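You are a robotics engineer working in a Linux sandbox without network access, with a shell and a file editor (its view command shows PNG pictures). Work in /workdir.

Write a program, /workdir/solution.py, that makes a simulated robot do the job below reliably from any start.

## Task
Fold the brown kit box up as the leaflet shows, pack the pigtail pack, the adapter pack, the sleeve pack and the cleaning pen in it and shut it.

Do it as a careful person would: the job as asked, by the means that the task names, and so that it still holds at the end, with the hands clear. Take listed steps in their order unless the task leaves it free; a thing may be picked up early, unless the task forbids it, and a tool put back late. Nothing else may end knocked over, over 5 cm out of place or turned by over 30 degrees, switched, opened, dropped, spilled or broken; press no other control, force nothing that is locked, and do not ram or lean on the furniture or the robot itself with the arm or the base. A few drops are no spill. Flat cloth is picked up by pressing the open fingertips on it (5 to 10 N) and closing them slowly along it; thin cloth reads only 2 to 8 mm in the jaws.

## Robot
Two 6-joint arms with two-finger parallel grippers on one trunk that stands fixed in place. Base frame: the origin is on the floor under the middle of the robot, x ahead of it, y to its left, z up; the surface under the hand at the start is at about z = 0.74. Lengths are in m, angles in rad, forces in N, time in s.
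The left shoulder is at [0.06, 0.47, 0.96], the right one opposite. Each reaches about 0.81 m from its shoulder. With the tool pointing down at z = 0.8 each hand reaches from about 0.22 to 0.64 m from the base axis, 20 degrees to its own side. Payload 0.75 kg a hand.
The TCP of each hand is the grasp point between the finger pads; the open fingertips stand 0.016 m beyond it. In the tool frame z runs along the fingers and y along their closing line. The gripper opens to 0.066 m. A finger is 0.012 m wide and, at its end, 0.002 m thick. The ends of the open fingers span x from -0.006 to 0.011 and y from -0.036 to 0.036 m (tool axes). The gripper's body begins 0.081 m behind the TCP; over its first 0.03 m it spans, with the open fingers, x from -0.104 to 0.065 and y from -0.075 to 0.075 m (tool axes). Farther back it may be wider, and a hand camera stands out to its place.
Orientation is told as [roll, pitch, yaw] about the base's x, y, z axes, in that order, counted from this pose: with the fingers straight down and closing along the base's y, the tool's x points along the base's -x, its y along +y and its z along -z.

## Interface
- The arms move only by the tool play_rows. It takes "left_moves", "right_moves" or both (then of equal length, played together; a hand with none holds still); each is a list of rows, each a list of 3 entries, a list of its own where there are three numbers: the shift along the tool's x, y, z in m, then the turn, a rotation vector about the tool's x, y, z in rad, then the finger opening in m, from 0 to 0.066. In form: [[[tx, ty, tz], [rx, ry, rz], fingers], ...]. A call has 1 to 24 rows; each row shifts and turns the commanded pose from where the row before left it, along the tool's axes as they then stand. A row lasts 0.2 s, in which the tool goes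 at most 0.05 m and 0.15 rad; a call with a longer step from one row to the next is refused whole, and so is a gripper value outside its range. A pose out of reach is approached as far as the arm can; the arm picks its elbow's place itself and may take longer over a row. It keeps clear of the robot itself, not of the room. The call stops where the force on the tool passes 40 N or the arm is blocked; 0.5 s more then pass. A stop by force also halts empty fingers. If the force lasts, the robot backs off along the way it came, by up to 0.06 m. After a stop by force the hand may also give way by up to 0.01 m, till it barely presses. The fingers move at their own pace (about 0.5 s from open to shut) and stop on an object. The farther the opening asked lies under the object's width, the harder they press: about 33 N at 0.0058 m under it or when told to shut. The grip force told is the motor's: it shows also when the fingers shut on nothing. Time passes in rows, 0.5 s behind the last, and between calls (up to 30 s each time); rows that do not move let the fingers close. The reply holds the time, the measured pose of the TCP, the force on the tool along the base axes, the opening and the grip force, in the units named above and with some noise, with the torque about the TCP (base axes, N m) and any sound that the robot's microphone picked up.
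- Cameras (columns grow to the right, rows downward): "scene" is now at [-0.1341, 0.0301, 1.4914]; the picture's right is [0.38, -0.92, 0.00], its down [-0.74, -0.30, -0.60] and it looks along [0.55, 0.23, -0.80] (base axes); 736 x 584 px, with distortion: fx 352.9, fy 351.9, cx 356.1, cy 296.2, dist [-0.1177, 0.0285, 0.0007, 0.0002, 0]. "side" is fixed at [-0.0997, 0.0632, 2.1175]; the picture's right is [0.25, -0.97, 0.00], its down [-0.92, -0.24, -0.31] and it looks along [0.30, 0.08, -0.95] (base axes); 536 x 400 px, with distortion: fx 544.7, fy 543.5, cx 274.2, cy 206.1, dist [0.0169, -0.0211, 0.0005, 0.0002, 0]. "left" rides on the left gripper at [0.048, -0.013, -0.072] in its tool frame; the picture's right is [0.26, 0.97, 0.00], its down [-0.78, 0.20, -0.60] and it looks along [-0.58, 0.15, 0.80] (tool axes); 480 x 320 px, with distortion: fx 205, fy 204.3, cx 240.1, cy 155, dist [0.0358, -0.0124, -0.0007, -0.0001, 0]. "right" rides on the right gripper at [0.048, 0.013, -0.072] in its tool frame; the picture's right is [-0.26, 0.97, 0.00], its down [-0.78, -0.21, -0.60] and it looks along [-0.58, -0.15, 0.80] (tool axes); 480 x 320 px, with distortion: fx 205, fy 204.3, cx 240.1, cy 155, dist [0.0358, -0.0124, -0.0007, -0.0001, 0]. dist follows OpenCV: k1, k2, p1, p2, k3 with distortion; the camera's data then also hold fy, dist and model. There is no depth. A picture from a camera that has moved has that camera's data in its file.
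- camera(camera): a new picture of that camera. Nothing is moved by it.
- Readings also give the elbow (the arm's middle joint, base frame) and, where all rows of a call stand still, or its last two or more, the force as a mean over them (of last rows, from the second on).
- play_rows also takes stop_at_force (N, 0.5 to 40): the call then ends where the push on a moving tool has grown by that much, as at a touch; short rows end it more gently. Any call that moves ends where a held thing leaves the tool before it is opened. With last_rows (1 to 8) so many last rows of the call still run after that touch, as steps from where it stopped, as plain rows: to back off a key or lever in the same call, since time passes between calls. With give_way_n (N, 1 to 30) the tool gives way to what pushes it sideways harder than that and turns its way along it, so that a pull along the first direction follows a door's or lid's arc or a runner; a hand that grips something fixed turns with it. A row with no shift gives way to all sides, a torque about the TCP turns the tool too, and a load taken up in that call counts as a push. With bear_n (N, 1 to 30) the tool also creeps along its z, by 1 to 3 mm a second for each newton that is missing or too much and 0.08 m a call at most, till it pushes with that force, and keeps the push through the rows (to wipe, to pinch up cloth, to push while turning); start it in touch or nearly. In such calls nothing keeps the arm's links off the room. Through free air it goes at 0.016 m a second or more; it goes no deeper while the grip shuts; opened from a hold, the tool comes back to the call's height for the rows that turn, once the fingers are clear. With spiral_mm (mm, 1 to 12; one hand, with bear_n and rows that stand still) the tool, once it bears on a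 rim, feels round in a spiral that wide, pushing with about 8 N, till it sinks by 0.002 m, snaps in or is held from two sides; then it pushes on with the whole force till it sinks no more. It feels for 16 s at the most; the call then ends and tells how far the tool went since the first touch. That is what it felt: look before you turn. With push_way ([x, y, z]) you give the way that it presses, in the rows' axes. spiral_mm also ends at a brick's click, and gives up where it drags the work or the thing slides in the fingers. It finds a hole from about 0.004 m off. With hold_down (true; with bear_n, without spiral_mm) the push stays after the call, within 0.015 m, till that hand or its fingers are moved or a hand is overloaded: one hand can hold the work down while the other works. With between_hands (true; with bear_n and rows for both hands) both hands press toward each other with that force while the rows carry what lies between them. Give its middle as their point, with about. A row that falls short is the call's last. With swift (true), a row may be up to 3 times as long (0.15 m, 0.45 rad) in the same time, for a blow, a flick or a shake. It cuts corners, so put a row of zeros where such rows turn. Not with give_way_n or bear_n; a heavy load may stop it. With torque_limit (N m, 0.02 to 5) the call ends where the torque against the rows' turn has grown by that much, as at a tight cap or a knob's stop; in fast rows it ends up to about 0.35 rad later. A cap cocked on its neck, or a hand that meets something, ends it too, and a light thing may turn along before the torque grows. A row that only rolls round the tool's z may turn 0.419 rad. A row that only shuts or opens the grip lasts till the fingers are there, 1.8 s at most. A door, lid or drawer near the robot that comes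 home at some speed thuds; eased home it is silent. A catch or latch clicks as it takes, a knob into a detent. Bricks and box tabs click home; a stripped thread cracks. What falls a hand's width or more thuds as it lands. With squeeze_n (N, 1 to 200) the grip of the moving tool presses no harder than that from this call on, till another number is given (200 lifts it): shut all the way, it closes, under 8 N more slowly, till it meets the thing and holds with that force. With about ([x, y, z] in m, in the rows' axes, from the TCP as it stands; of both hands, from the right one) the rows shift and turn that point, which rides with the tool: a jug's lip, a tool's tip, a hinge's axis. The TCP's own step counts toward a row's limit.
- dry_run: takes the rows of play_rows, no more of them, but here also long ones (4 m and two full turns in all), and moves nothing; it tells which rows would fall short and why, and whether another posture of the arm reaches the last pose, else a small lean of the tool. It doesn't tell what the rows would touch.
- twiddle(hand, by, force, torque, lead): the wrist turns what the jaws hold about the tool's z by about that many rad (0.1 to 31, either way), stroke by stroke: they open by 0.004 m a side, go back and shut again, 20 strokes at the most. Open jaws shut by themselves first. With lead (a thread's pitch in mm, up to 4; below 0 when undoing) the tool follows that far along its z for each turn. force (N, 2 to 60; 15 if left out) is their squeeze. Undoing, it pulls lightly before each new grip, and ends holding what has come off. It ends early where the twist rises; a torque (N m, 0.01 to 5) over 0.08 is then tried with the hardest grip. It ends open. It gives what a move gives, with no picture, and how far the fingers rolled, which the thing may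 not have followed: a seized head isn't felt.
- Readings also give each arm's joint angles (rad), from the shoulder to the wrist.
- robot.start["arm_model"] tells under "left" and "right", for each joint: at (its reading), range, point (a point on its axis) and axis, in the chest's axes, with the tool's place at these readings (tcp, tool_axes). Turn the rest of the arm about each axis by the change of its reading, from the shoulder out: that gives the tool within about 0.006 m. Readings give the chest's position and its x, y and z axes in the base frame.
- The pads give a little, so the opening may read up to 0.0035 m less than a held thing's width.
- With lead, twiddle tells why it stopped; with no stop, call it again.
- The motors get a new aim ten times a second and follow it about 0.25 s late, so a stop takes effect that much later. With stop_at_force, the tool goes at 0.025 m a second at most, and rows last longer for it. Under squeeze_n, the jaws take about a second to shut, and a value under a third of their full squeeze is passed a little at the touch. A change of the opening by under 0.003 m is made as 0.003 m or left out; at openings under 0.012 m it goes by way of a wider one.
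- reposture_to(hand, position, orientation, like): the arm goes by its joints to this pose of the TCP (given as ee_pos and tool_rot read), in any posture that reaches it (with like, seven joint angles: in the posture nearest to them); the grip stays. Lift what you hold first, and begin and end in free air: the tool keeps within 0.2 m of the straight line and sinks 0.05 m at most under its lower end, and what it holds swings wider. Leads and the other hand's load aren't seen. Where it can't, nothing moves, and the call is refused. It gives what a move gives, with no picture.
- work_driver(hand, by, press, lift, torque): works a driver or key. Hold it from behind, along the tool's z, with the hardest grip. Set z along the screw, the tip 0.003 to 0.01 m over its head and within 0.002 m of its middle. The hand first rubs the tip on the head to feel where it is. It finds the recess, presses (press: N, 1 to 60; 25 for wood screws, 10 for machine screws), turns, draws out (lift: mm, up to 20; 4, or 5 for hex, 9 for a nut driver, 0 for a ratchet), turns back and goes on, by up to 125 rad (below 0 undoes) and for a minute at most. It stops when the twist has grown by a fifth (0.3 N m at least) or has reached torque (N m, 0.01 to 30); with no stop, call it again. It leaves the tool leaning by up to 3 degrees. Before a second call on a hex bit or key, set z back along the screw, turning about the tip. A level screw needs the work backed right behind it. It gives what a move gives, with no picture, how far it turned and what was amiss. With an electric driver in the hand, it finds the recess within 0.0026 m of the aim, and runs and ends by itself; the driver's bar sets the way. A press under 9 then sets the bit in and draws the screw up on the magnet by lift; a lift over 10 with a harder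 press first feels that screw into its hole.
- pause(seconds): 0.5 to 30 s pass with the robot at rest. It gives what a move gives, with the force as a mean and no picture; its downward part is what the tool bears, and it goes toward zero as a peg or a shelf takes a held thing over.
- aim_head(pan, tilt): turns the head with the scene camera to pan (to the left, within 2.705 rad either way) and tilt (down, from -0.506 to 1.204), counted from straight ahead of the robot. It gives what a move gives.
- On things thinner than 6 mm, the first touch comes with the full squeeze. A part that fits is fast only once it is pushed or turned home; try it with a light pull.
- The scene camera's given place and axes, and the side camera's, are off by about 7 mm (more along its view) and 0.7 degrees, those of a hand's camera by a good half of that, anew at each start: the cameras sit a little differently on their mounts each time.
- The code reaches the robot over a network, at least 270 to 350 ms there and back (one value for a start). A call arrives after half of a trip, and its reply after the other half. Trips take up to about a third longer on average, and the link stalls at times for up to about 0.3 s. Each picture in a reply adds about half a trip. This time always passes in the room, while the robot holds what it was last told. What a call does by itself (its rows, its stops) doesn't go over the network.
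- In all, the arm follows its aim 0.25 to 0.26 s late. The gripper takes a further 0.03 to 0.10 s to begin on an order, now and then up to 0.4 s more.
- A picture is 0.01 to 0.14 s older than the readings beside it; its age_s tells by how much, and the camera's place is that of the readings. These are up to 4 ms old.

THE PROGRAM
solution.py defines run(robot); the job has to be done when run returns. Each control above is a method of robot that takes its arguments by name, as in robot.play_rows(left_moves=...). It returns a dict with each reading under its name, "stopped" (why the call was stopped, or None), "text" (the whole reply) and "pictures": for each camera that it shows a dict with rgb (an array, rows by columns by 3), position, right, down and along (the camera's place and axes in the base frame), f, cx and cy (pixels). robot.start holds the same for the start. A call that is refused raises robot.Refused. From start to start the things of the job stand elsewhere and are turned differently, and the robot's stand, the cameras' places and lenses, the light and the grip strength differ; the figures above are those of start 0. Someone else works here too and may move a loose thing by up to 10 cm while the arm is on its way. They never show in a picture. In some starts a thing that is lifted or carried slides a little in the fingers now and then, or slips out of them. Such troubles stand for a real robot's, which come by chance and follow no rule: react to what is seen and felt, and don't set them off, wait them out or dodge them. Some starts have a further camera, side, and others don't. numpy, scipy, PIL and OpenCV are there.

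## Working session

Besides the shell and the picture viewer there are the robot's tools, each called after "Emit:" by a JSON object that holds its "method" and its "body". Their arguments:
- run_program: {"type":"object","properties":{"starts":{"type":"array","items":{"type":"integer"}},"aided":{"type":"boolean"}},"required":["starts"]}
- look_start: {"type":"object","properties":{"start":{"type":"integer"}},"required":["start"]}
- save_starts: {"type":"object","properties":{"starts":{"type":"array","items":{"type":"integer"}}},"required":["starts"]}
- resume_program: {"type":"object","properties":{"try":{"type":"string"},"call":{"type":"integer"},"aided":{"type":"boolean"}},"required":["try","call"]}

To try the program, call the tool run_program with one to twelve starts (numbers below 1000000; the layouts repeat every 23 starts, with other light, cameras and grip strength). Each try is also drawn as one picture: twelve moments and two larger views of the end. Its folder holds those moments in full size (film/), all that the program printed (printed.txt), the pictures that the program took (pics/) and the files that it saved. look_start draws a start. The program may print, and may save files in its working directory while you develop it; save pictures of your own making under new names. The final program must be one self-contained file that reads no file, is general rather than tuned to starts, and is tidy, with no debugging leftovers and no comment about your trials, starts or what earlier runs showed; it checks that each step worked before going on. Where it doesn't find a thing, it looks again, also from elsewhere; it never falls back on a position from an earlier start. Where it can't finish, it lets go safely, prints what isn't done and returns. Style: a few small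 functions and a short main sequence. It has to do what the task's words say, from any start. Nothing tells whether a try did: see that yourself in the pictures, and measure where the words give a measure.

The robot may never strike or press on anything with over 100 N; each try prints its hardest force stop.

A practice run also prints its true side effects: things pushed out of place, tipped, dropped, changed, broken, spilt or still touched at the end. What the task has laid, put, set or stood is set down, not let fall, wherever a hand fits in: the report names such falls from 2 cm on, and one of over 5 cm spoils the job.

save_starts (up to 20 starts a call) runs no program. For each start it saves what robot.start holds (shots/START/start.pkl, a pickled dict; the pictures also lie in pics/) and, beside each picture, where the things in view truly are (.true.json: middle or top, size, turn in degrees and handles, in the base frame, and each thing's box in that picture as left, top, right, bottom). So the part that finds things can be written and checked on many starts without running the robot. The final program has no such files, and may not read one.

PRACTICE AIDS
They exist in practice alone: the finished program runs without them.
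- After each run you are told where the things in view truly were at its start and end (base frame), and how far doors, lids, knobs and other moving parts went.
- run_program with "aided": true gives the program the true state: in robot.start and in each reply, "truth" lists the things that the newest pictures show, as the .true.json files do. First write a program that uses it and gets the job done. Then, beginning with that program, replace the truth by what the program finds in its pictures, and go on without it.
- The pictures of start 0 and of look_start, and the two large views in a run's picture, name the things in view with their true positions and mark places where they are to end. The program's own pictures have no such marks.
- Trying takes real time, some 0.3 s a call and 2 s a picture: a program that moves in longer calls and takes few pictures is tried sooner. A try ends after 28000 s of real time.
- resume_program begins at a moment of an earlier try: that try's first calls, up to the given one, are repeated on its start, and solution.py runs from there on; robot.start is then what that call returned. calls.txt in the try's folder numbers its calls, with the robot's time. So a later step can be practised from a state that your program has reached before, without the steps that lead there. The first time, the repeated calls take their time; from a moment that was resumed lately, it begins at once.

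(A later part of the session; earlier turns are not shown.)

```bash
cd /workdir; cat src/60_fold.py src/65_front.py src/75_close.py src/80_main.py
```

```text
# ---------------------------------------------------------------- folding a panel that lies flat

def crease_frame(box, name, along=0):
    """The frame on the table under a flat panel's hinge, with x across the panel."""
    _, point, bearing, _ = PANELS[name]
    return box @ frame(turn(Z * np.radians(bearing)), np.r_[point, 0] / 1000) @ frame(position=Y * along / 1000)


def finger(base, attitude, x, z, lean=5, push=(0, 0, 0), grip=56, outer=1):
    """The mark for the outer (or the inner) fingertip at a point of a crease's frame, leant from an attitude toward the hinge."""
    rotation = turn(Y * np.radians(lean)) @ attitude
    return pushing(spot(base, (x, 0, z), rotation, outer * grip / 2 * np.sign(rotation[0, 1])), base, push, grip / 1000)


def stroke(rig, arm, mark, width, angle, force):
    """Bear on a panel's edge with one finger and carry it up without a halt. Tells whether the finger still feels it."""
    outside = arm.goal
    seat = [mark(width, -0.5, push=(-part * force, 0, -3)) for part in (0, 1)]
    work(rig, arm, [Mark(frame(position=-0.0125 * Z) @ outside, -3 * Z), *seat], 4, wait=1)
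    snap(rig, 'seated gf %.1f' % arm.grip_force, arm, mark.args[0], ())
    arc = np.linspace(0, angle, angle // 4)[1:]
    work(rig, arm, [mark(width * cos(a), width * sin(a), push=(-np.interp(a, (22, 36), (force, 6)), 0, 0)) for a in arc], 8)
    kept = arm.grip_force > 0.6
    snap(rig, 'lifted gf %.1f' % arm.grip_force, arm, mark.args[0], ())
    work(rig, arm, [mark(width * cos(angle), width * sin(angle)), frame(position=Z * (width * sin(angle) - 12) / 1000) @ outside, outside], 10)
    return kept


def lift(rig, arm, name, width, attitude, along=0, angle=36, lean=5, clear=9):
    """Lift a panel's edge so that its crease sets a little; the other hand holds the box down."""
    brace(rig, other(rig, arm), crease_frame(rig.box, name))
    for force in (9.2, 11, 12, 12, 14, 14):
        locate(rig)
        mark = partial(finger, crease_frame(rig.box, name, along), attitude, lean=lean)
        hop(rig, arm, mark(width + clear, 12).pose, 0.056)
        if stroke(rig, arm, mark, width, angle, force):
            return snap(rig, 'set', arm, mark.args[0])
    raise Failed(f"the {name} could not be lifted")


def push_over(rig, arm, base, width, attitude, angle, leans=(8, 8)):
    """Get a finger under a lifted panel and push it round its hinge."""
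    mark = partial(finger, base, attitude)

    def under(a, force=3):
        radius = width - min(0.3 * a, 11)
        x, z = radius * cos(a) + 1.5 * sin(a), 1.5 + radius * sin(a) - 1.5 * cos(a)
        push = -force * sin(a) - np.interp(a, (30, 60), (6, 0)) * (force > 0), 0, force * cos(a) * (a > 10)
        return mark(x, max(z, 3), np.interp(a, (0, angle), leans), push)

    work(rig, arm, [mark(width + 10, 5, leans[0]), under(0, 0)] + [under(a) for a in np.linspace(0, angle, angle // 8)], 8, wait=1)
    if angle > 160:
        work(rig, arm, [under(angle, 9)], 8, wait=1)
    snap(rig, 'folded gf %.1f' % arm.grip_force, arm, base)
    work(rig, arm, [under(a, 0) for a in np.linspace(angle, 0.5 * angle, 6)] + [mark(width * cos(0.5 * angle) + 22, width - 8, leans[0])], 12)


# ---------------------------------------------------------------- sides and ears

FRONT_END = Hold("right", (0, -178, 6), tool(-10, 38, 80), 16)
FLOOR_FRONT = Hold("right", (0, -72, 6), tool(-10, 38, 80))
BACK_WALL = Hold("left", (70, 120, 6), tool(0, 20, -90), 14)
LID = Hold("left", (0, 230, 6), tool(0, 25, -90), 14)


def side_station(rig, name, s):
    edge = finger(crease_frame(np.eye(4), name, 20 * s), tool(90 * s), 61, 0).pose
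    return station(rig, 0.372 - 0.027 * s, 0.195, (rig.left, edge, 0.056), FLOOR_FRONT.on(rig))


def raise_sides(rig):
    left = rig.left
    bring(rig, side_station(rig, "far side", 1), FRONT_END, BACK_WALL)
    for name, s in (("far side", 1), ("near side", -1)):
        bring(rig, side_station(rig, name, s), FLOOR_FRONT, LID)
        lift(rig, left, name, 53.2, tool(90 * s), -20 * s)
        push_over(rig, left, crease_frame(rig.box, name, 20 * s), 53.2, tool(90 * s), 132)
        rig.folds[name] = 68
        aside(rig, left)
        snap(rig, name, left)


def fold_ear(rig, arm, sx, sy, angle):
    """Sweep an ear round with one finger, then squeeze it toward its side so that it stays in."""
    def behind(a, upright, gap, grip):
        up, inward = np.array([sx * cos(upright), 0, sin(upright)]), np.array([-sx * sin(upright), 0, cos(upright)])
        way, back = cos(a) * sy * Y + sin(a) * inward, sin(a) * sy * Y - cos(a) * inward
        point = np.array([sx * 91.5, sy * 88.2, 1.5]) + 26 * up + 35 * way + gap * back
        return Mark(spot(rig.box, point, tool(sx * sy * min(a * 2 / 3, 90)), sy * grip / 2), grip=grip / 1000)

    hop(rig, arm, behind(0, 72, 27, 66).pose, OPEN)
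    stages = np.array([(0, 72, 16, 66), (90, 72, 9, 62), (135, 78, 4, 40), (150, 86, 3, 26), (168, 90, 2, 13)])
    sweep = [behind(a, *(np.interp(a, stages[:, 0], s) for s in stages.T[1:])) for a in np.linspace(0, angle, angle // 11)]
    rig.move({arm: sweep}, 0.009, wait=1)
    snap(rig, 'ear', arm)
    work(rig, arm, [sweep[-3], raised(sweep[-3].pose, 70)], 8)
    rig.folds[("near" if sx < 0 else "far") + (" front ear" if sy < 0 else " back ear")] = 0.57 * (angle - 11)


def fold_ears(rig):
    ears = [(rig.left, spot(np.eye(4), (x, -120, 26), tool()), OPEN) for x in (-115, 115)]
    bring(rig, station(rig, 0.36, 0.195, FRONT_END.on(rig), *ears), FRONT_END, LID)
    for sy, angle in ((-1, 122), (1, 170)):
        for sx in (-1, 1):
            locate(rig)
            fold_ear(rig, rig.left, sx, sy, angle)
    aside(rig, rig.right)
    snap(rig, 'ears', rig.left)


# ---------------------------------------------------------------- the front wall

FLOOR = Hold("left", (0, 10, 6), tool(0, 30, -90))
TRAY = {"near side": 90, "far side": 90, "near front ear": 90, "far front ear": 90, "front wall": 90, "wall top": 90, "inner wall": 90}


def crease_wall_top(rig):
    """Lift the inner wall and push it over close to its root, so that the narrow wall top takes the fold."""
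    left, right = rig.arms
    hold(rig, FLOOR)
    lift(rig, right, "wall top", 57, tool(90), angle=48)
    rig.go(right, finger(crease_frame(rig.box, "wall top"), tool(90), 80, 25, 52))
    rig.folds.update({"wall top": 10, "inner wall": 10})
    locate(rig)
    let_go(rig, left)
    rig.go(left, spot(rig.box, (20, -126, 16), tool(0, 42, -90)))
    press(rig, left, spot(rig.box, (20, -126, 5), tool(0, 42, -90)), 22)
    bend_root(rig)
    aside(rig, right)
    rig.folds.update({"wall top": 45, "inner wall": 20})
    snap(rig, 'creased', left)


def bend_root(rig):
    right = rig.right
    mark = partial(finger, crease_frame(rig.box, "wall top", -15), tool(90), lean=52)

    def at_root(a, force):
        radius = np.interp(a, (30, 115), (18, 23))
        return mark(radius * cos(a), radius * sin(a), push=(-force * sin(a), 0, force * cos(a)))

    work(rig, right, [mark(66, 5), mark(40, 5), mark(22, 7)], 8)
    snap(rig, 'under gf %.1f' % right.grip_force, right, mark.args[0])
    work(rig, right, [at_root(a, 9) for a in range(30, 101, 10)], 4, wait=1)
    snap(rig, 'root gf %.1f' % right.grip_force, right, mark.args[0])
    work(rig, right, [at_root(100, 0), mark(15, 22), mark(60, 25)], 8)


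def pin(rig, x=1.5, z=47, grip=13, push=(0, 0, 0)):
    """The mark for the right hand with one finger outside the upright front wall and the other over its top."""
    return finger(crease_frame(rig.box, "front wall", -15), tool(90), x, z, 58, push, grip)


def raise_front(rig):
    """Push the front wall upright and pin its top in the V of the fingers."""
    right = rig.right
    lift(rig, right, "front wall", 56, tool(90), -15, lean=30, clear=36)
    mark = partial(finger, crease_frame(rig.box, "front wall", -15), tool(90), grip=66)
    work(rig, right, [mark(64, 5, 35)], 10)
    work(rig, right, [mark(44 * cos(a) + 1.5 * sin(a), 1.5 + 44 * sin(a) - 1.5 * cos(a), max(35, 13 + a / 2), (-2 * sin(a), 0, 0)) for a in range(10, 91, 10)], 8)
    work(rig, right, [pin(rig, 1.5, 46, grip, (-2, 0, 0)) for grip in (50, 35, 22)] + [pin(rig, push=(-2, 0, -9))], 5, wait=1)
    snap(rig, 'pinned', right)


def pinch_side(rig, arm, s):
    """Stand a side upright between the fingers."""
    hop(rig, arm, spot(rig.box, (s * 91.5, 30, 22), tool(90, 15, -90)), OPEN)
    work(rig, arm, [Mark(arm.goal, grip=0)], 4, wait=3)
    set_grip(rig, arm, 30)
    snap(rig, 'side', rig.right)


def roll_in(rig):
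    """Roll the inner wall over the ears with one finger."""
    base = crease_frame(rig.box, "front wall", 45)

    def on_inner_wall(b, grip, force=3.5, gap=0):
        r = np.interp(b, (0, 60), (40, 44))
        x, z = -6.9 - r * cos(b) - (1.5 + gap) * sin(b), 54.5 - r * sin(b) + (1.5 + gap) * cos(b)
        return finger(base, tool(90), x, z, np.interp(b, (0, 60), (-30, -22)), (force * sin(b), 0, -force * cos(b) - 1), grip, -1)

    hop(rig, rig.left, on_inner_wall(0, 58, 0, 20).pose, 0.058, 100)
    work(rig, rig.left, [on_inner_wall(b, 58) for b in (0, 15, 30, 45)] + [on_inner_wall(64, 44)], 6)
    snap(rig, '64', rig.left, base)


def click_in(rig):
    """Squeeze the double wall shut with the left hand and press its top with the right, till the tabs click into the floor."""
    left, right = rig.arms
    rig.heard = ""
    for force in (20, 24, 24):
        work(rig, right, [pin(rig), pin(rig, 7, 50, 26)], 5)
        work(rig, left, [Mark(left.pose, -2 * Z, 0.01)], 3, wait=3)
        moved = place(np.linalg.solve(rig.box, left.pose), Z * TIP)[1] + 0.0905
        rig.box = rig.box @ frame(position=moved * Y)
        work(rig, left, [Mark(left.pose, -4 * Z, left.width)], 3, wait=1)
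        snap(rig, 'eased %.1f gf %.1f' % (moved * 1000, left.grip_force), left)
        work(rig, right, [pin(rig, grip=20, push=(-3, 0, 0)), pin(rig, push=(-3, 0, -force))], 5, wait=2)
        snap(rig, 'pressed', right)
        if "click" in rig.heard:
            break
    set_grip(rig, left, 36)
    rig.go(left, raised(left.goal, 100), step=0.02)
    rig.go(right, pin(rig), pin(rig, 25, 65, 40), step=0.008)
    aside(rig, right)
    aside(rig, left)
    snap(rig, 'rolled', left)
    return "click" in rig.heard


def lock_front(rig):
    """Raise the front wall, roll the inner wall in and press its tabs into the floor."""
    crease_wall_top(rig)
    hold(rig, FLOOR)
    raise_front(rig)
    for s in (-1, 1):
        pinch_side(rig, rig.left, s)
    roll_in(rig)
    if not click_in(rig):
        raise Failed("the tabs did not click into the floor")
    rig.folds.update(TRAY)


# ---------------------------------------------------------------- the lid

WALL_TOP = Hold("right", (0, -89, 57), tool(0, 35, 90), 15)


def on_lid(x, y=218):
    return Hold("right", (x, y, 6), tool(70, 35, 80))


def fold_flap(rig):
    """Crease the flap only so far that it stays springy: it is what keeps the lid shut."""
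    left = rig.left
    site = station(rig, 0.36, -0.11, on_lid(0, 200).on(rig))
    bring(rig, site, LID, WALL_TOP)
    aside(rig, left)
    bring(rig, site, on_lid(0, 200))
    lift(rig, left, "flap", 44.2, tool(-90))
    push_over(rig, left, crease_frame(rig.box, "flap"), 44.2, tool(-90), 115, (25, 45))
    rig.folds["flap"] = 55
    aside(rig, left)
    snap(rig, 'flap', left)


def fold_wings(rig):
    """Fold each wing flat onto the lid, so that it springs back no further than upright."""
    left = rig.left
    for name, s in (("far wing", 1), ("near wing", -1)):
        edge = finger(crease_frame(np.eye(4), name, 10 * s), tool(90 * s), 51, 0).pose
        bring(rig, station(rig, 0.374 - 0.014 * s, -0.11, (left, edge, 0.056), on_lid(-35 * s).on(rig)), on_lid(-35 * s))
        lift(rig, left, name, 43.2, tool(90 * s), 10 * s)
        push_over(rig, left, crease_frame(rig.box, name, 22 * s), 43.2, tool(90 * s, 30, -90 * s), 178)
        rig.folds[name] = 98
        aside(rig, left)
        snap(rig, name, left)


def on_panel(name, point, back, lid, flap=0):
    """Where a point of the flat blank is when the back wall, the lid and the flap stand at some angles."""
    return 1000 * place(panel_poses(np.eye(4), {"back wall": back, "lid": lid, "flap": flap})[name], np.divide(point, 1000))


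def lift_lid(rig):
    """Take the lid by its near wing and raise it with the back wall, so that it stays ajar of the table."""
    left = rig.left

    def on_wing(back, up=0):
        rotation = turn(X * np.radians(back)) @ turn(Y * np.radians(10)) @ tool(-90, np.interp(back, (0, 40), (-15, 20)) - back, 90)
        return spot(np.eye(4), on_panel("lid", (-83.5, 245, 22 + up), back, 0), rotation)

    bring(rig, station(rig, 0.375, -0.11, (left, on_wing(0), 0.04), WALL_TOP.on(rig)), WALL_TOP, LID)
    hop(rig, left, rig.box @ on_wing(0), 0.04, 100)
    set_grip(rig, left, 0, 8)
    snap(rig, 'pinched', left)
    work(rig, left, [rig.box @ on_wing(back) for back in (5, 10, 20, 30, 40, 50, 60, 66, 50, 40, 30, 20)], 12, wait=1)
    set_grip(rig, left, 30)
    rig.go(left, backed(left.goal, 0.06))
    hop(rig, left, spot(rig.box, (-30, 385, 16), tool(0, 52, -90)), 0, 140)
    rig.folds["back wall"] = 15
    locate(rig, "back wall")
    snap(rig, 'behind', left)


def swing_lid(rig):
    """Get under the lid and push it over the tray, which the other hand holds down till the flap comes near."""
    left, right = rig.arms
    low = tool(0, 44, 90)

    def behind_lid(t, force=1.5, gap=2):
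        back = min(0.88 * t, 90)
        point = on_panel("lid", (-35, 289.5, -gap - 24 * np.tan(np.radians(max(0, 60 - t)))), back, t - back)
        rotation = tool(0, np.interp(t, (30, 70, 130, 160), (52, 60, 58, 50)), -90)
        return pushing(spot(rig.box, point, rotation), rig.box, force * np.array([0, -sin(t), cos(t)]))

    let_go(rig, right)
    work(rig, right, [spot(rig.box, (0, -89, 68), low)], 8)
    press(rig, right, spot(rig.box, (0, -89, 58), low), 9)
    work(rig, left, [spot(rig.box, (-30, 305, 16), tool(0, 52, -90))] + [behind_lid(t) for t in (25, 35, 45, *range(60, 141, 10), 147)], 12, wait=1)
    snap(rig, '147', left)
    let_go(rig, right)
    work(rig, right, [spot(rig.box, (0, -110, 76), low), spot(rig.box, (0, -160, 90), low)], 8)
    work(rig, left, [behind_lid(153), behind_lid(158)], 10, wait=1)
    rig.folds.update({"back wall": 90, "lid": 67})
    locate(rig, "lid")
    snap(rig, '158', left)
    rig.go(right, spot(rig.box, (25, -160, 150), tool(0, 25, 90)), frame(position=(0, -0.01, 0.03)) @ straddle(rig, 68, 55).pose, grip=straddle(rig, 68, 55).grip)
    work(rig, right, [straddle(rig, 69, 55)], 6, wait=1)
    snap(rig, 'on flap', right)
    work(rig, left, [behind_lid(158, 0), behind_lid(158, 0, 25)], 8)


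def straddle(rig, lid, flap, down=30):
    """The mark with one finger on the lid and the other on its flap."""
    on_top, in_front = on_panel("lid", (25, 292, -1), 90, lid), on_panel("flap", (25, 318.3 + down, -1), 90, lid, flap)
    _, ahead, up = on_top - in_front
    return Mark(spot(rig.box, (on_top + in_front) / 2, tool(0, np.degrees(np.arctan2(up, ahead)), 90)), grip=np.hypot(ahead, up) / 1000)


def tuck(rig):
    """Bend the flap in behind the front wall and press the lid home, with the other hand behind the back wall."""
    left, right = rig.arms
    rear = tool(90, 35, -90)

    def on_top(lid, lean, grip, force=2):
        return pushing(spot(rig.box, on_panel("lid", (25, 292, -1), 90, lid), tool(0, lean, 90), grip / 2), rig.box, (0, 0, -force), grip / 1000)

    rig.go(left, frame(position=0.09 * rig.box[:3, 1]) @ left.goal, spot(rig.box, (20, 125, 110), rear), spot(rig.box, (20, 118, 45), rear), grip=0.06)
    work(rig, left, [spot(rig.box, (20, 102, 42), rear)], 6, wait=1)
    snap(rig, 'backed', left)
    for mark in [straddle(rig, *pair) for pair in ((70, 72), (71, 90), (72, 108), (76, 108), (80, 104, 22))]:
        work(rig, right, [mark], 4, wait=1)
    snap(rig, 'in', right)
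    for mark in (on_top(81, 25, 42), on_top(84, 10, 42), on_top(87, 0, 40), on_top(90, 0, 36), on_top(90, 0, 36, 8)):
        work(rig, right, [mark], 4, wait=1)
    snap(rig, 'home', right)
    work(rig, right, [right.goal, raised(right.goal, 70)], 5)
    aside(rig, right)
    work(rig, left, [spot(rig.box, (20, 125, 45), rear)], 10)
    aside(rig, left)
    rig.folds.update({"back wall": 90, "lid": 90, "flap": 90})


def shut(rig):
    swing_lid(rig)
    tuck(rig)
    locate(rig, "lid")
    snap(rig, 'shut', rig.left)


# ---------------------------------------------------------------- the job

STEPS = (("finding the blank", survey), ("making room", clear_table), ("raising the sides", raise_sides), ("folding the ears in", fold_ears),
         ("locking the front wall", lock_front), ("packing", pack), ("folding the flap", fold_flap), ("folding the wings", fold_wings),
         ("raising the lid", lift_lid), ("shutting the box", shut))


def withdraw(rig):
    """Let go and take both hands away."""
    for arm in rig.arms:
        with suppress(Failed, rig.robot.Refused):
            aside(rig, arm)


def run(robot):
    rig = Rig(robot)
    for k, (_, step) in enumerate(STEPS):
        try:
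            step(rig)
        except (Failed, robot.Refused) as error:
            withdraw(rig)
            return print(f"Stopped: {error}. Not done: {', '.join(name for name, _ in STEPS[k:])}.")
    print("The box is folded, packed and shut.")
```

```bash
cd /workdir; cat src/70_pack.py; cat dev/go.py dev/h.py dev/l; cat dev/e48.py
```

```text
# ---------------------------------------------------------------- packing

SLOTS = {"pigtail pack": (-36, -29), "adapter pack": (-38, 46), "sleeve pack": (40, -30), "cleaning pen": (10, 28)}


def look_for(rig, arm=None, only=None):
    """Look where the loose items are, or one of them; tells which of them show."""
    view = rig.look(arm)
    found = Plan(view, clutter(rig, view)).find([name for name in ITEMS if name not in rig.packed])
    found = {name: pose for name, pose in found.items() if only in (None, name)}
    rig.items.update(found)
    return found


def find_items(rig):
    """Look for the loose items with the head, and with a hand for those that the head doesn't see."""
    for arm in rig.arms:
        aside(rig, arm)
    rig.items = {}
    look_for(rig)
    for x, y, spin in ((0.27, -0.15, 180), (0.27, -0.28, 150), (0.27, 0, -170), (0.45, -0.1, 0), (0.42, -0.25, 0)):
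        if len(rig.items) + len(rig.packed) < len(ITEMS):
            rig.go(rig.right, frame(tool(spin, 15, spin + 180), (x, y, 0.96)), wait=1)
            look_for(rig, rig.right)
    debug('items', {n[:3]: p.round(3) for n, p in rig.items.items()})


def plan_carry(rig, name, targets):
    """The best way to take an item to one of some poses: the arm, the opening, the grasp on the item and the pose at the end."""
    item, ways = on_table(*rig.items[name]), []
    for arm, target, spin, lean, tilt, along, gap in product(rig.arms, targets, (0, 180), (20, -20, 0, 27, -27), (0, 9, -9), (0, 0.015, -0.015), (0.02, 0.01)):
        grip = min(ITEMS[name][1] / 1000 + gap, OPEN)
        grasp = tip_at((along, 0, 0.006), tool(spin, lean))
        tilted = hinge(X, Z * 0.006, np.radians(tilt)) @ grasp
        fingers = place(item, [(along + x, s * (grip / 2 + 0.01), 0) for s in (-1, 1) for x in (-0.008, 0.008)])
        margin = min(room(rig, arm, np.array([item @ tilted, target @ grasp]), grip).min(), off_items(rig, fingers, name).min() + 0.006)
        if margin > 0:
            cost = abs(between(item, target)[2]) / 1000 - min(margin, 0.01) + abs(tilt) / 3000 + abs(along) / 5 + abs(lean) / 30000 - gap / 5 + 0.002 * (arm is rig.left)
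            ways.append((cost, arm, grip, tilted, target @ grasp))
    for _, arm, grip, grasp, end in sorted(ways, key=lambda way: way[0]):
        postures = [arm.posture(pose) for pose in (item @ grasp, end)]
        if all(q is not None and abs(q[5]) < 2.7 for q in postures):
            return arm, grip, grasp, end
    return None


def backed(pose, distance):
    return pose @ frame(position=-distance * Z)


def holds(arm, name):
    return -0.006 < arm.width - ITEMS[name][1] / 1000 < 0.004


def release(rig, arm, grip):
    set_grip(rig, arm, 1000 * grip)
    rig.go(arm, backed(arm.goal, 0.025), raised(backed(arm.goal, 0.025), 90), step=0.02)


def pick(rig, name, targets):
    """Grip an item after a close look; gives the arm and the pose in which it sets the item on a target, or None."""
    for _ in range(3):
        way, before = plan_carry(rig, name, targets), rig.items[name]
        if way is None:
            return None
        arm, grip, grasp, end = way
        aside(rig, other(rig, arm))
        hop(rig, arm, backed(on_table(*before) @ grasp, 0.075), grip, 110)
        if not look_for(rig, arm, name):
            return None
        moved = between(on_table(*before), on_table(*rig.items[name]))
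        rig.items[name][2] = before[2] + (moved[2] + np.pi / 2) % np.pi - np.pi / 2
        if np.linalg.norm(moved[3:]) < 0.015 and abs(rig.items[name][2] - before[2]) < 0.25:
            start = on_table(*rig.items[name]) @ grasp
            if rig.move({arm: [backed(start, 0.03), start]}, 0.015, wait=1):
                snap(rig, 'at item', arm, on_table(*rig.items[name]))
                set_grip(rig, arm, 0, 12)
                snap(rig, 'gripped', arm, on_table(*rig.items[name]))
                if holds(arm, name):
                    return arm, end
            return release(rig, arm, grip)


def carry(rig, name, targets):
    """Pick an item up and set it down at one of some poses. Tells whether it got there."""
    picked = pick(rig, name, targets)
    if picked is None:
        return False
    (arm, end), start = picked, picked[0].goal
    done = rig.move({arm: [raised(start, 85), raised(end, 85)]}, 0.025) and holds(arm, name)
    if not done and holds(arm, name):
        rig.move({arm: [raised(start, 85), raised(start, 25), start]}, 0.012, wait=1)
    done = done and rig.move({arm: [raised(end, 25), end]}, 0.012, wait=1) and holds(arm, name)
    snap(rig, 'put', arm)
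    release(rig, arm, ITEMS[name][1] / 1000 + 0.008)
    return done


def slots(rig, name):
    return [rig.box @ frame(turn(Z * yaw), np.r_[SLOTS[name], 3] / 1000) for yaw in (np.pi / 2, -np.pi / 2)]


def draw_nearer(rig, name):
    """Press on an item that no grasp reaches and draw it a little toward where the hands reach well."""
    top = np.r_[rig.items[name][:2], TABLE + ITEMS[name][2] / 1000 + 0.002]
    ends = [top + 0.05 * heading(bearing) for bearing in range(0, 360, 15)]
    end = min(ends, key=lambda end: np.linalg.norm(end[:2] - (0.38, -0.13)) - min(off_items(rig, end, name), 0.04) / 2)
    arm = rig.right if reaching(rig, rig.right, (top, end)) is not None else rig.left
    rotation = reaching(rig, arm, (top, end))
    if rotation is None:
        raise Failed(f"the {name} is out of reach")
    aside(rig, other(rig, arm))
    hop(rig, arm, tip_at(top + 0.015 * Z, rotation), 0)
    press(rig, arm, tip_at(top, rotation), 7)
    lead = 7 * (0.4 * unit(end - top) - Z)
    rig.move({arm: [Mark(tip_at(top, rotation), lead), Mark(tip_at(end, rotation), lead)]}, 0.008, wait=1)
    snap(rig, 'drawn', arm)
    aside(rig, arm)


def move_item(rig, name, targets):
    """Bring an item to one of some poses, or else nearer. Tells whether it got there."""
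    if plan_carry(rig, name, targets) is None:
        return draw_nearer(rig, name)
    return carry(rig, name, targets)


def outline(name, poses):
    """Points round an item that lies at each x, y and yaw."""
    half = np.add(ITEMS[name][:2], (40 * (name == "cleaning pen"), 0)) / 2000
    rim = np.array([(x * half[0], y * half[1], 0) for x, y in product((-1, 0, 1), repeat=2)])
    return np.array([place(on_table(*pose), rim) for pose in np.reshape(poses, (-1, 3))])


def off_work(site, points):
    """How far points are from the room that the blank and the hands need at a site."""
    x, y, _ = np.moveaxis(place(np.linalg.inv(site), points), -1, 0)
    return np.minimum(np.maximum(np.abs(x - 0.025) - 0.19, -0.17 - y), np.maximum(np.abs(x - 0.025) - 0.13, -0.265 - y))


def free_spots(rig, name, site, table):
    """Some poses for an item that are out of the way and on the table, whose known part is given as a polygon."""
    poses = np.array(list(product(np.arange(0.26, 0.56, 0.015), np.arange(-0.3, 0.1, 0.015), np.arange(4) * np.pi / 4)))
    points = outline(name, poses)
    inside = np.array([cv2.pointPolygonTest(table, (x, y), True) for x, y, _ in poses])
    margin = np.min([off_work(site, points).min(1) - 0.005, off_work(rig.box, points).min(1) + 0.05, off_items(rig, points, name).min(1) - 0.02,
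                     off_leaflet(rig, points).min(1) - 0.03, inside + 0.035], 0)
    cost = np.linalg.norm(poses[:, :2] - (0.38, -0.13), axis=1) / 20 - np.minimum(margin, 0.012)
    return [on_table(*poses[k]) @ frame(turn(Z * half)) for k in np.argsort(cost)[:4] if margin[k] > -0.005 for half in (0, np.pi)]


def clear_table(rig):
    """Move the items that lie where the blank is to be folded."""
    site = side_station(rig, "far side", 1)
    find_items(rig)
    known = [place(rig.box, RIM), place(rig.leaflet, [(0, -0.2, 0), (0, 0.2, 0)])] + [outline(*item)[0] for item in rig.items.items()]
    table = cv2.convexHull(np.vstack(known)[:, :2].astype(np.float32))
    for _ in range(8):
        blocking = sorted((off_work(site, outline(name, pose)).min(), name) for name, pose in rig.items.items())
        moves = [(name, spots) for gap, name in blocking if gap < 0 and (spots := free_spots(rig, name, site, table))]
        debug('blocking', [(round(g, 3), n) for g, n in blocking if g < 0], [(n, s[0][:2, 3]) for n, s in moves])
        if not moves:
            break
        move_item(rig, *moves[0])
        find_items(rig)
    aside(rig, rig.right)


def pack(rig):
    """Slide the tray to where the right hand reaches into it, and put the items in, the nearest first."""
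    inside = (rig.right, spot(np.eye(4), (0, 46, 9), tool(90, 20, 90)), OPEN)
    bring(rig, station(rig, 0.34, 0.07, inside), LID)
    find_items(rig)
    for _ in range(16):
        if not rig.items:
            break
        locate(rig)
        name = max(rig.items, key=lambda name: rig.items[name][1])
        if move_item(rig, name, slots(rig, name)):
            rig.packed.add(name)
            del rig.items[name]
        else:
            find_items(rig)
    aside(rig, rig.right)
    things(rig)
    if len(rig.packed) < len(ITEMS):
        raise Failed("not packed: " + ", ".join(set(ITEMS) - rig.packed))
def run(robot):
    import traceback
    rig = load_rig(robot, BLOB) if 'BLOB' in globals() else Rig(robot)
    names = [step.__name__ for _, step in STEPS]
    try:
        for name, step in STEPS[names.index(FIRST):names.index(FINAL) + 1]:
            debug('=====', step.__name__); save_rig(rig, step.__name__)
            step(rig)
        save_rig(rig, 'end'); print('done')
    except (Failed, robot.Refused) as e:
        debug('FAILED', e, traceback.format_exc()[-700:]); print('FAILED in', step.__name__, str(e)[:200]); withdraw(rig)
    except Exception:
        debug(traceback.format_exc()); print(traceback.format_exc()[-600:])
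def run(robot):
    import traceback
    rig=load_rig(robot,BLOB)
    try: trial(rig,*rig.arms)
    except (Failed, robot.Refused) as e: debug('FAILED',e, traceback.format_exc()[-500:]); print('FAILED',e)
#!/bin/bash
# l RUN [pattern]: the log, without the routine lines
for d in /workdir/runs/$1*; do echo "## $(basename $d)"; grep -v "^   [cas]\|^   pig\|^   pressed\|^station\|^saved\|^calibration\|^\[\|^ \[\|^leaflet\|^blocking \[\] " $d/log.txt | awk '!/^located/ || /[A-Za-z]=|\{.+\}/' | cut -c1-165 | grep "${2:-.}"; done
def angle_of(rig, arm, name):
    return [t['now'] for t in rig.robot.camera(camera=arm.name).get('truth') or [] if t['name'].endswith(name)]
def tryit(rig, arm, name, att, along, true, lean=5, down=3, N=6, step=8, angle=11, n=2, pause=0, width=53.2):
    locate(rig)
    mark = partial(finger, crease_frame(rig.box, name, along), att, lean=lean)
    rig.go(arm, mark(width + 9, 12).pose, grip=0.056)
    outside = arm.goal
    work(rig, arm, [Mark(frame(position=-0.0125 * Z) @ outside, -down * Z), *[mark(width, -0.5, push=(-f, 0, -down)) for f in (0, N)]], 4, wait=1)
    T = lambda: (place(np.linalg.inv(mark.args[0]) @ arm.pose, (0, np.sign((mark.args[0][:3,:3].T@arm.pose[:3,:3])[0,1]) * arm.width / 2, TIP)) * 1000).round(1)
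    a = (arm.grip_force, T(), (mark.args[0][:3, :3].T @ arm.force).round(), (1000 * (arm.q - arm.aim)).round())
    if pause: angle_of(rig, arm, true)
    work(rig, arm, [mark(width * cos(a), width * sin(a), push=(-N, 0, 0)) for a in np.linspace(0, angle, n + 1)[1:]], step)
    debug(dict(angle=angle, n=n, N=N, pause=pause), *a, '->', angle_of(rig, arm, true), arm.grip_force, T(), (1000 * (arm.q - arm.aim)).round())
    work(rig, arm, [mark(width * cos(angle), width * sin(angle)), frame(position=Z * max(0, width * sin(angle) - 12) / 1000) @ outside, outside], 10)
    s = angle_of(rig, arm, true); debug('   set', s)
    if s and s[0] > 8: raise Failed('set')
def trial(rig,L,R):
    go = partial(tryit, rig, L, "near side", tool(-90), 25, 'left side')
    brace(rig, R, crease_frame(rig.box, "near side"), 8)
    rig.go(L, raised(L.goal, 30))
    for k in (dict(angle=18, n=4), dict(angle=18, n=4, N=9), dict(angle=18, n=4, N=12), dict(angle=18, n=4, N=15), dict(angle=18, n=4, N=9, lean=4),dict(angle=36, n=8, N=12)):
        go(**k)
```

```bash
cd /workdir; dev/l 098_start23; dev/l 098_start29 | tail -40
```

```text
## 098_start23
===== survey
===== clear_table
items {'cle': array([ 0.275, -0.113,  0.045]), 'ada': array([ 0.441, -0.11 , -1.301]), 'pig': array([ 0.482, -0.017, -0.205]), 'sle': array([ 0.246, -0.039, -0.214])
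blocking [(np.float64(-0.055), 'pigtail pack'), (np.float64(-0.04), 'sleeve pack')] [('pigtail pack', array([ 0.35 , -0.165])), ('sleeve pack', array([ 0.38 , -0.165
  78 at item [0.378 0.220 -21] [  1 -33   8] [ 1 33  9] F [ -5 -12   3] w65.9 
  82 gripped [0.378 0.220 -21] [  3 -22   9] [ 3 25  9] F [ -5 -12   4] w46.7 
  88 put [0.378 0.220 -21] [ 127 -374    9] [ 146 -331    9] F [-3 -8  8] w46.7 
items {'cle': array([ 0.275, -0.113,  0.045]), 'ada': array([ 0.438, -0.108, -1.421]), 'pig': array([ 0.376, -0.16 , -0.793]), 'sle': array([ 0.246, -0.038, -0.234])
blocking [(np.float64(-0.04), 'sleeve pack')] [('sleeve pack', array([ 0.515, -0.135]))]
 108 at item [0.378 0.220 -21] [  2 -26   7] [ 2 26  7] F [1 1 3] w52.9 
 112 gripped [0.378 0.220 -21] [  1 -17   6] [ 1 16  6] F [2 4 6] w32.9 
 120 put [0.378 0.220 -21] [ 237 -281   11] [ 268 -268   11] F [-1 -2  8] w32.9 
items {'cle': array([ 0.274, -0.113,  0.025]), 'ada': array([ 0.445, -0.109, -1.112]), 'pig': array([ 0.376, -0.16 , -0.793]), 'sle': array([ 0.515, -0.131,  1.551])
===== raise_sides
 191 seated gf 8.0 [0.342 0.196 -1] [51  5 -1] [-7  4  5] F [15  1  3] w59.1 
 194 lifted gf 0.1 [0.342 0.195 0] Rs=10 [ 24 -12  28] [-31 -10  34] F [ 8 -6 -4] w55.6 
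 205 seated gf 6.3 [0.343 0.195 0] [46  2 -1] [-12   2   6] F [11  3  6] w58.3 
 208 lifted gf 1.6 [0.343 0.195 0] Rs=41 [34  2 24] [-22   2  31] F [12 -4 -7] w56.7 
 210 set [0.343 0.195 0] Rs=17 [61  1 12] [ 5  1 17] F [-2  0  3] w56.4 
 218 folded gf 1.5 [0.343 0.195 0] Rs=126 [-28  -2  35] [-84  -1  43] F [ 9 -6 -2] w57.0 
 226 far side [0.344 0.195 0] Rs=67 [-107  146  320] [-79 195 321] F [ 4 -3  2] w56.4 
 248 seated gf 9.7 [0.388 0.200 4] [-4  3  5] [55  1 -1] F [19 -3  8] w60.2 
 251 lifted gf 6.2 [0.388 0.200 4] Ls=32 [-10   1  32] [48  1 27] F [12 -2 -6] w58.6 
 254 set [0.388 0.200 4] Ls=11 [ 5 -1 16] [61 -2 10] F [-1  1  4] w56.4 
 262 folded gf 2.0 [0.388 0.200 3] Ls=133 [-82   2  40] [-25   2  32] F [ 8 -3  4] w57.2 
 270 near side [0.388 0.200 3] Ls=72 [-141  150  321] [-110  197  321] F [ 0 -1 -4] w56.4 
===== fold_ears
 305 ear [0.360 0.201 0] LFe=119 Ls=76 [-65 -75  32] [-110  -67   32] F [ 3 -6 -4] w46.2 
located [0.364 0.196] -0.7 {} [180, 180] [0.360 0.201 0] LFe=63 Ls=69
 321 ear [0.360 0.201 0] RFe=122 Rs=72 [ 66 -76  35] [111 -69  35] F [ 10 -10  -3] w45.9 
located [0.365 0.195] -0.7 {} [240, 240] [0.360 0.201 0] RFe=65 Rs=64
 338 ear [0.364 0.201 -1] LBe=170 Ls=83 [-94  54  27] [-83  54  27] F [-4  4  2] w11.3 
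located [0.368 0.195] -1.6 {} [219, 219] [0.364 0.201 -1] LBe=92 Ls=72
 356 ear [0.355 0.200 2] RBe=172 [102  62  31] [87 62 31] F [-8  7  8] w15.1 
 366 ears [0.356 0.201 2] RBe=94 [104  60  72] [74 60 72] F [ 2 -2 -5] w30.0 
===== lock_front
 391 seated gf 8.7 [0.355 0.199 2] [54  1  2] [-5  1  7] F [18 -2 -2] w59.1 
 395 lifted gf 3.1 [0.356 0.199 3] IW=18 WT=40 [29  1 49] [-27   0  55] F [17 -6  4] w56.7 
 398 set [0.356 0.199 3] IW=4 WT=16 [65  1 14] [ 9  1 19] F [-2  0  3] w55.9 
 414 under gf 0.6 [0.355 0.198 2] IW=7 WT=21 [23  2  7] [-12   2  52] F [ 6 -4  3] w56.2 
 418 root gf 0.9 [0.355 0.198 2] IW=10 WT=113 LFe=69 RFe=69 [-16 -20  26] [-51 -21  71] F [18 -8  9] w56.7 
 426 creased [0.355 0.198 2] WT=61 IW=6 RFe=65 LFe=63 [  21 -126    2] F [-4  4 28] w0.0 
 453 seated gf 7.1 [0.354 0.193 2] WT=64 [54  1  1] [ 3  0 31] F [ 9  4 -1] w58.6 
 456 lifted gf 2.0 [0.354 0.193 2] FW=43 LFe=66 Ls=69 [41  1 37] [-8  0 66] F [ 6  1 -4] w57.0 
 459 set [0.354 0.193 2] WT=59 FW=17 LFe=63 [92  0 13] [43  0 41] F [-1  0  3] w55.9 
 468 pinned [0.354 0.192 2] WT=56 FW=91 IW=2 LFe=112 RFe=113 [-16 -92  47] [-16 -84  60] F [-3 -4 15] w15.4 
 482 side [0.355 0.193 2] WT=61 Ls=88 LFe=90 RFe=116 [-16 -92  47] [-16 -84  60] F [-2 -4 12] w15.4 
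 492 side [0.355 0.193 2] WT=76 Rs=86 RFe=96 [-16 -93  45] [-16 -85  57] F [ 0 -1 12] w14.6 
 502 64 [0.356 0.192 1] WT=97 RFe=90 IW=55 Rs=91 [18 -1 33] [-23  -1  17] F [-8 -5  5] w44.3 
 509 eased -4.7 gf 5.0 [0.355 0.195 1] WT=81 IW=99 [ 44 -97  25] [ 44 -80  18] F [-4  4  2] w18.4  heard: click, click
 514 pressed [0.355 0.195 1] WT=89 IW=91 [-27 -87  41] [-27 -78  56] F [-2 -1 23] w17.0 
 528 rolled [0.361 0.192 2] [-107  161  320] [-89 192 320] F [ 0 -1 -3] w36.2 
===== pack
located [0.362 0.187] 0.8 {} [274, 274] [0.361 0.192 2] IW=88
items {'cle': array([ 0.275, -0.113,  0.025]), 'ada': array([ 0.445, -0.109, -1.112]), 'pig': array([ 0.376, -0.159, -0.813]), 'sle': array([ 0.515, -0.131,  1.551])
 594 at item [0.341 0.069 7] [ -2 -30   9] [-3 33  8] F [ 2 -9  3] w62.4 
 598 gripped [0.341 0.069 7] [ -4 -17   9] [-4 23  9] F [ 1 -1  4] w40.8 
 605 put [0.341 0.070 6] [-60  47  12] [-19  48  12] F [-4 -8  7] w40.8 
 620 at item [0.341 0.070 6] [  1 -18  10] [ 1 20 10] F [2 1 3] w37.8 
 624 gripped [0.341 0.070 6] [ 0 -8  8] [ 0 10  8] F [3 2 5] w17.3 
 632 put [0.341 0.070 6] [ 0 29 12] [18 29 11] F [-3 -6  6] w17.3 
 649 at item [0.341 0.070 6] [  4 -27  10] [ 4 27 10] F [-4  5  3] w54.3 
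 652 gripped [0.341 0.070 6] [  5 -17  10] [ 5 16 10] F [-4  7  3] w32.9 
 659 put [0.341 0.070 6] [ 55 -29  16] [ 22 -29  16] F [-6 -7 10] w32.9 
 676 at item [0.341 0.070 6] [  0 -32   9] [ 0 34  9] F [0 1 3] w65.9 
 679 gripped [0.341 0.070 6] [  1 -24   7] [ 1 23  7] F [0 1 5] w46.7 
 686 put [0.341 0.070 6] [-60 -30  11] [-14 -30  11] F [-4 -6  4] w46.7 
===== fold_flap
 788 seated gf 9.3 [0.357 -0.101 7] [-15  -4   5] [45 -3  0] F [20  4  8] w60.5 
 791 lifted gf 5.4 [0.357 -0.101 7] Fl=28 [-18  -4  26] [40 -3 21] F [10  1 -6] w58.6 
 794 set [0.357 -0.101 7] Fl=9 [-3 -1 16] [53 -1 11] F [-1  0  4] w56.4 
 800 folded gf 0.7 [0.357 -0.100 7] Fl=116 [-52   2  69] [-12   2  29] F [4 2 4] w56.7 
 806 flap [0.357 -0.100 7] Fl=62 [-68 453 319] [-35 498 319] F [ 1 -1 -4] w56.4 
===== fold_wings
 840 seated gf 7.1 [0.363 -0.106 6] [44  3 -1] [-15   3   4] F [17 -1  5] w59.4 
 843 lifted gf 0.0 [0.364 -0.105 7] Rw=11 [ 15 -11  23] [-41  -9  29] F [ 5 -7 -4] w56.4 
 854 seated gf 6.3 [0.364 -0.106 7] [37  3 -1] [-22   3   6] F [12  3  8] w59.1 
 857 lifted gf 2.8 [0.364 -0.106 7] Rw=40 [28  3 19] [-29   3  26] F [13 -5 -7] w57.5 
 859 set [0.364 -0.106 7] Rw=17 [53  1 11] [-3  1 16] F [-4  3  3] w56.4 
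 870 folded gf 0.0 [0.364 -0.106 6] Rw=172 [-32  -3   6] [-87  -2  13] F [-3  1 17] w55.6 
 879 far wing [0.365 -0.106 6] Rw=98 [-82 454 319] [-51 500 319] F [ 4 -2  2] w56.4 
 913 seated gf 9.7 [0.381 -0.107 4] [-13  -1   5] [46 -3 -1] F [ 22 -14  11] w59.9 
 916 lifted gf 6.0 [0.381 -0.107 4] Lw=26 [-16  -2  24] [42 -3 19] F [13 -4 -6] w58.3 
 919 set [0.381 -0.107 4] Lw=8 [-8  0 16] [48  0 10] F [0 1 4] w55.9 
 930 folded gf 0.0 [0.380 -0.107 4] [-91  -4  11] [-36  -2   3] F [ 2 -3 16] w55.6 
 939 near wing [0.380 -0.107 4] [-113  454  321] [-82 501 321] F [ 1  0 -4] w55.9 
===== lift_lid
 984 pinched [0.379 -0.104 2] [-83 246  18] F [0 1 1] w0.0 
located [ 0.379 -0.11 ] -0.1 {'back wall': -3} [230, 229] [0.379 -0.104 2]
1005 behind [0.379 -0.104 2] [-34 383  17] F [-4  0  4] w0.0 
===== shut
1027 147 [0.377 -0.107 5] Fl=85 Lid=111 [-33 -28 138] F [-3  7  4] w0.0 
located [ 0.334 -0.083] 24.5 {'lid': 73} [25, 51] [0.376 -0.103 5] Lid=123
1036 158 [0.376 -0.103 5] [-18 -68 113] F [-2  9  4] w0.0 
1042 on flap [0.380 -0.068 3] Fl=80 Lid=126 [  38 -119  120] [ 39 -69 128] F [ -4 -13  20] w50.5 
FAILED the left hand does not reach [ 0.273 -0.034  0.884] e({arm: poses}, step, wait):
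           ~~~~~~~~~^^^^^^^^^^^^^^^^^^^^^^^^^^
  File "solution.py", line 338, in move
    plans = {arm: arm.plan(marks, step) for arm, marks in paths.items()}
                  ~~~~~~~~^^^^^^^^^^^^^
  File "solution.py", line 264, in plan
    leg = self.straight(q, last, mark, step) or [(joints, mark.push, mark.grip) for joints in self.swing(q, mark.pose)]
                                                                                              ~~~~~~~~~~^^^^^^^^^^^^^^
  File "solution.py", line 293, in swing
    raise Failed(f"the {self.name} hand does not reach {pose[:3, 3].round(3)}")
<run_path>.Failed: the left hand does not reach [ 0.273 -0.034  0.884]
 338 ear [0.367 0.192 -4] LFe=118 Ls=76 [-65 -77  38] [-110  -70   37] F [ 3 -7 -4] w45.8 
located [0.363 0.196] -2.6 {} [163, 163] [0.367 0.192 -4] LFe=63 Ls=68
 353 ear [0.357 0.192 -1] RFe=95 Rs=80 [ 58 -92  49] [105 -85  49] F [ 4 -9  6] w47.5 
located [0.354 0.196] 0.2 {} [236, 236] [0.357 0.192 -1] RFe=49 Rs=67
 371 ear [0.360 0.192 -1] LBe=167 Ls=84 [-93  50  28] [-84  50  28] F [-1  2  1] w9.1 
located [0.357 0.195] -0.5 {} [211, 211] [0.361 0.192 -2] LBe=93 Ls=72
 388 ear [0.359 0.191 -1] RBe=172 Rs=79 [97 54 29] [85 54 29] F [-6  5  2] w11.8 
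 398 ears [0.359 0.191 0] RBe=95 Rs=67 [102  58  72] [72 58 73] F [ 2 -1 -4] w29.8 
===== lock_front
 422 seated gf 6.6 [0.355 0.196 0] [47  1  5] [-10   0  12] F [ 7  4 -2] w57.8 
 425 lifted gf 3.5 [0.355 0.196 0] IW=14 WT=14 FW=11 [32  1 47] [-25   0  53] F [20 -7  4] w57.1 
 428 set [0.355 0.196 0] IW=0 WT=0 FW=1 [66  1 15] [11  1 20] F [-1  1  4] w55.9 
 444 under gf 0.1 [0.354 0.194 0] [22  0 11] [-13   0  55] F [ 5 -4  3] w55.9 
 448 root gf 0.1 [0.354 0.194 0] [-22 -29  30] [-56 -31  74] F [ 5 -4  4] w55.9 
 456 creased [0.354 0.194 0] [  18 -128    4] F [-2  2 30] w0.0 
 482 seated gf 0.0 [0.349 0.187 -1] [ 32 -25  10] [-16 -27  40] F [-2  1 -5] w55.9 
 485 lifted gf 0.1 [0.349 0.187 -1] [ 29 -15  43] [-18 -17  72] F [-1  1 -6] w55.9 
 498 seated gf 0.1 [0.349 0.187 -1] [ 28 -29  12] [-19 -33  42] F [-1  1 -4] w55.9 
 500 lifted gf 0.1 [0.349 0.186 -1] [ 29 -15  44] [-19 -17  74] F [ 0  0 -4] w55.9 
 513 seated gf 0.0 [0.349 0.186 -1] [ 26 -33  12] [-21 -36  42] F [-2  1 -4] w55.9 
 516 lifted gf 0.0 [0.349 0.186 -1] [ 29 -14  45] [-19 -16  75] F [ 1  0 -3] w55.9 
 528 seated gf 0.1 [0.349 0.186 -1] [ 27 -33  13] [-20 -36  43] F [-2  1 -4] w55.9 
 531 lifted gf 0.1 [0.349 0.186 -1] [ 29 -14  46] [-19 -15  76] F [ 1  0 -4] w55.9 
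 544 seated gf 0.0 [0.348 0.185 -1] [ 22 -37  15] [-25 -41  45] F [-1  1 -4] w55.9 
 546 lifted gf 0.1 [0.348 0.185 -1] Ls=69 [ 31 -14  44] [-17 -16  74] F [ 1  0 -4] w55.9 
 559 seated gf 0.0 [0.348 0.185 -1] [ 21 -35  17] [-26 -38  48] F [-7  3 -4] w55.9 
 562 lifted gf 0.0 [0.348 0.185 -1] [ 29 -14  46] [-19 -16  76] F [ 1  0 -3] w55.9 
FAILED the front wall could not be lifted Traceback (most recent call last):
  File "solution.py", line 1625, in run
    step(rig)
    ~~~~^^^^^
  File "solution.py", line 1267, in lock_front
    raise_front(rig)
    ~~~~~~~~~~~^^^^^
  File "solution.py", line 1209, in raise_front
    lift(rig, right, "front wall", 56, tool(90), -15, lean=30, clear=36)
    ~~~~^^^^^^^^^^^^^^^^^^^^^^^^^^^^^^^^^^^^^^^^^^^^^^^^^^^^^^^^^^^^^^^^
  File "solution.py", line 1090, in lift
    raise Failed(f"the {name} could not be lifted")
<run_path>.Failed: the front wall could not be lifted
```

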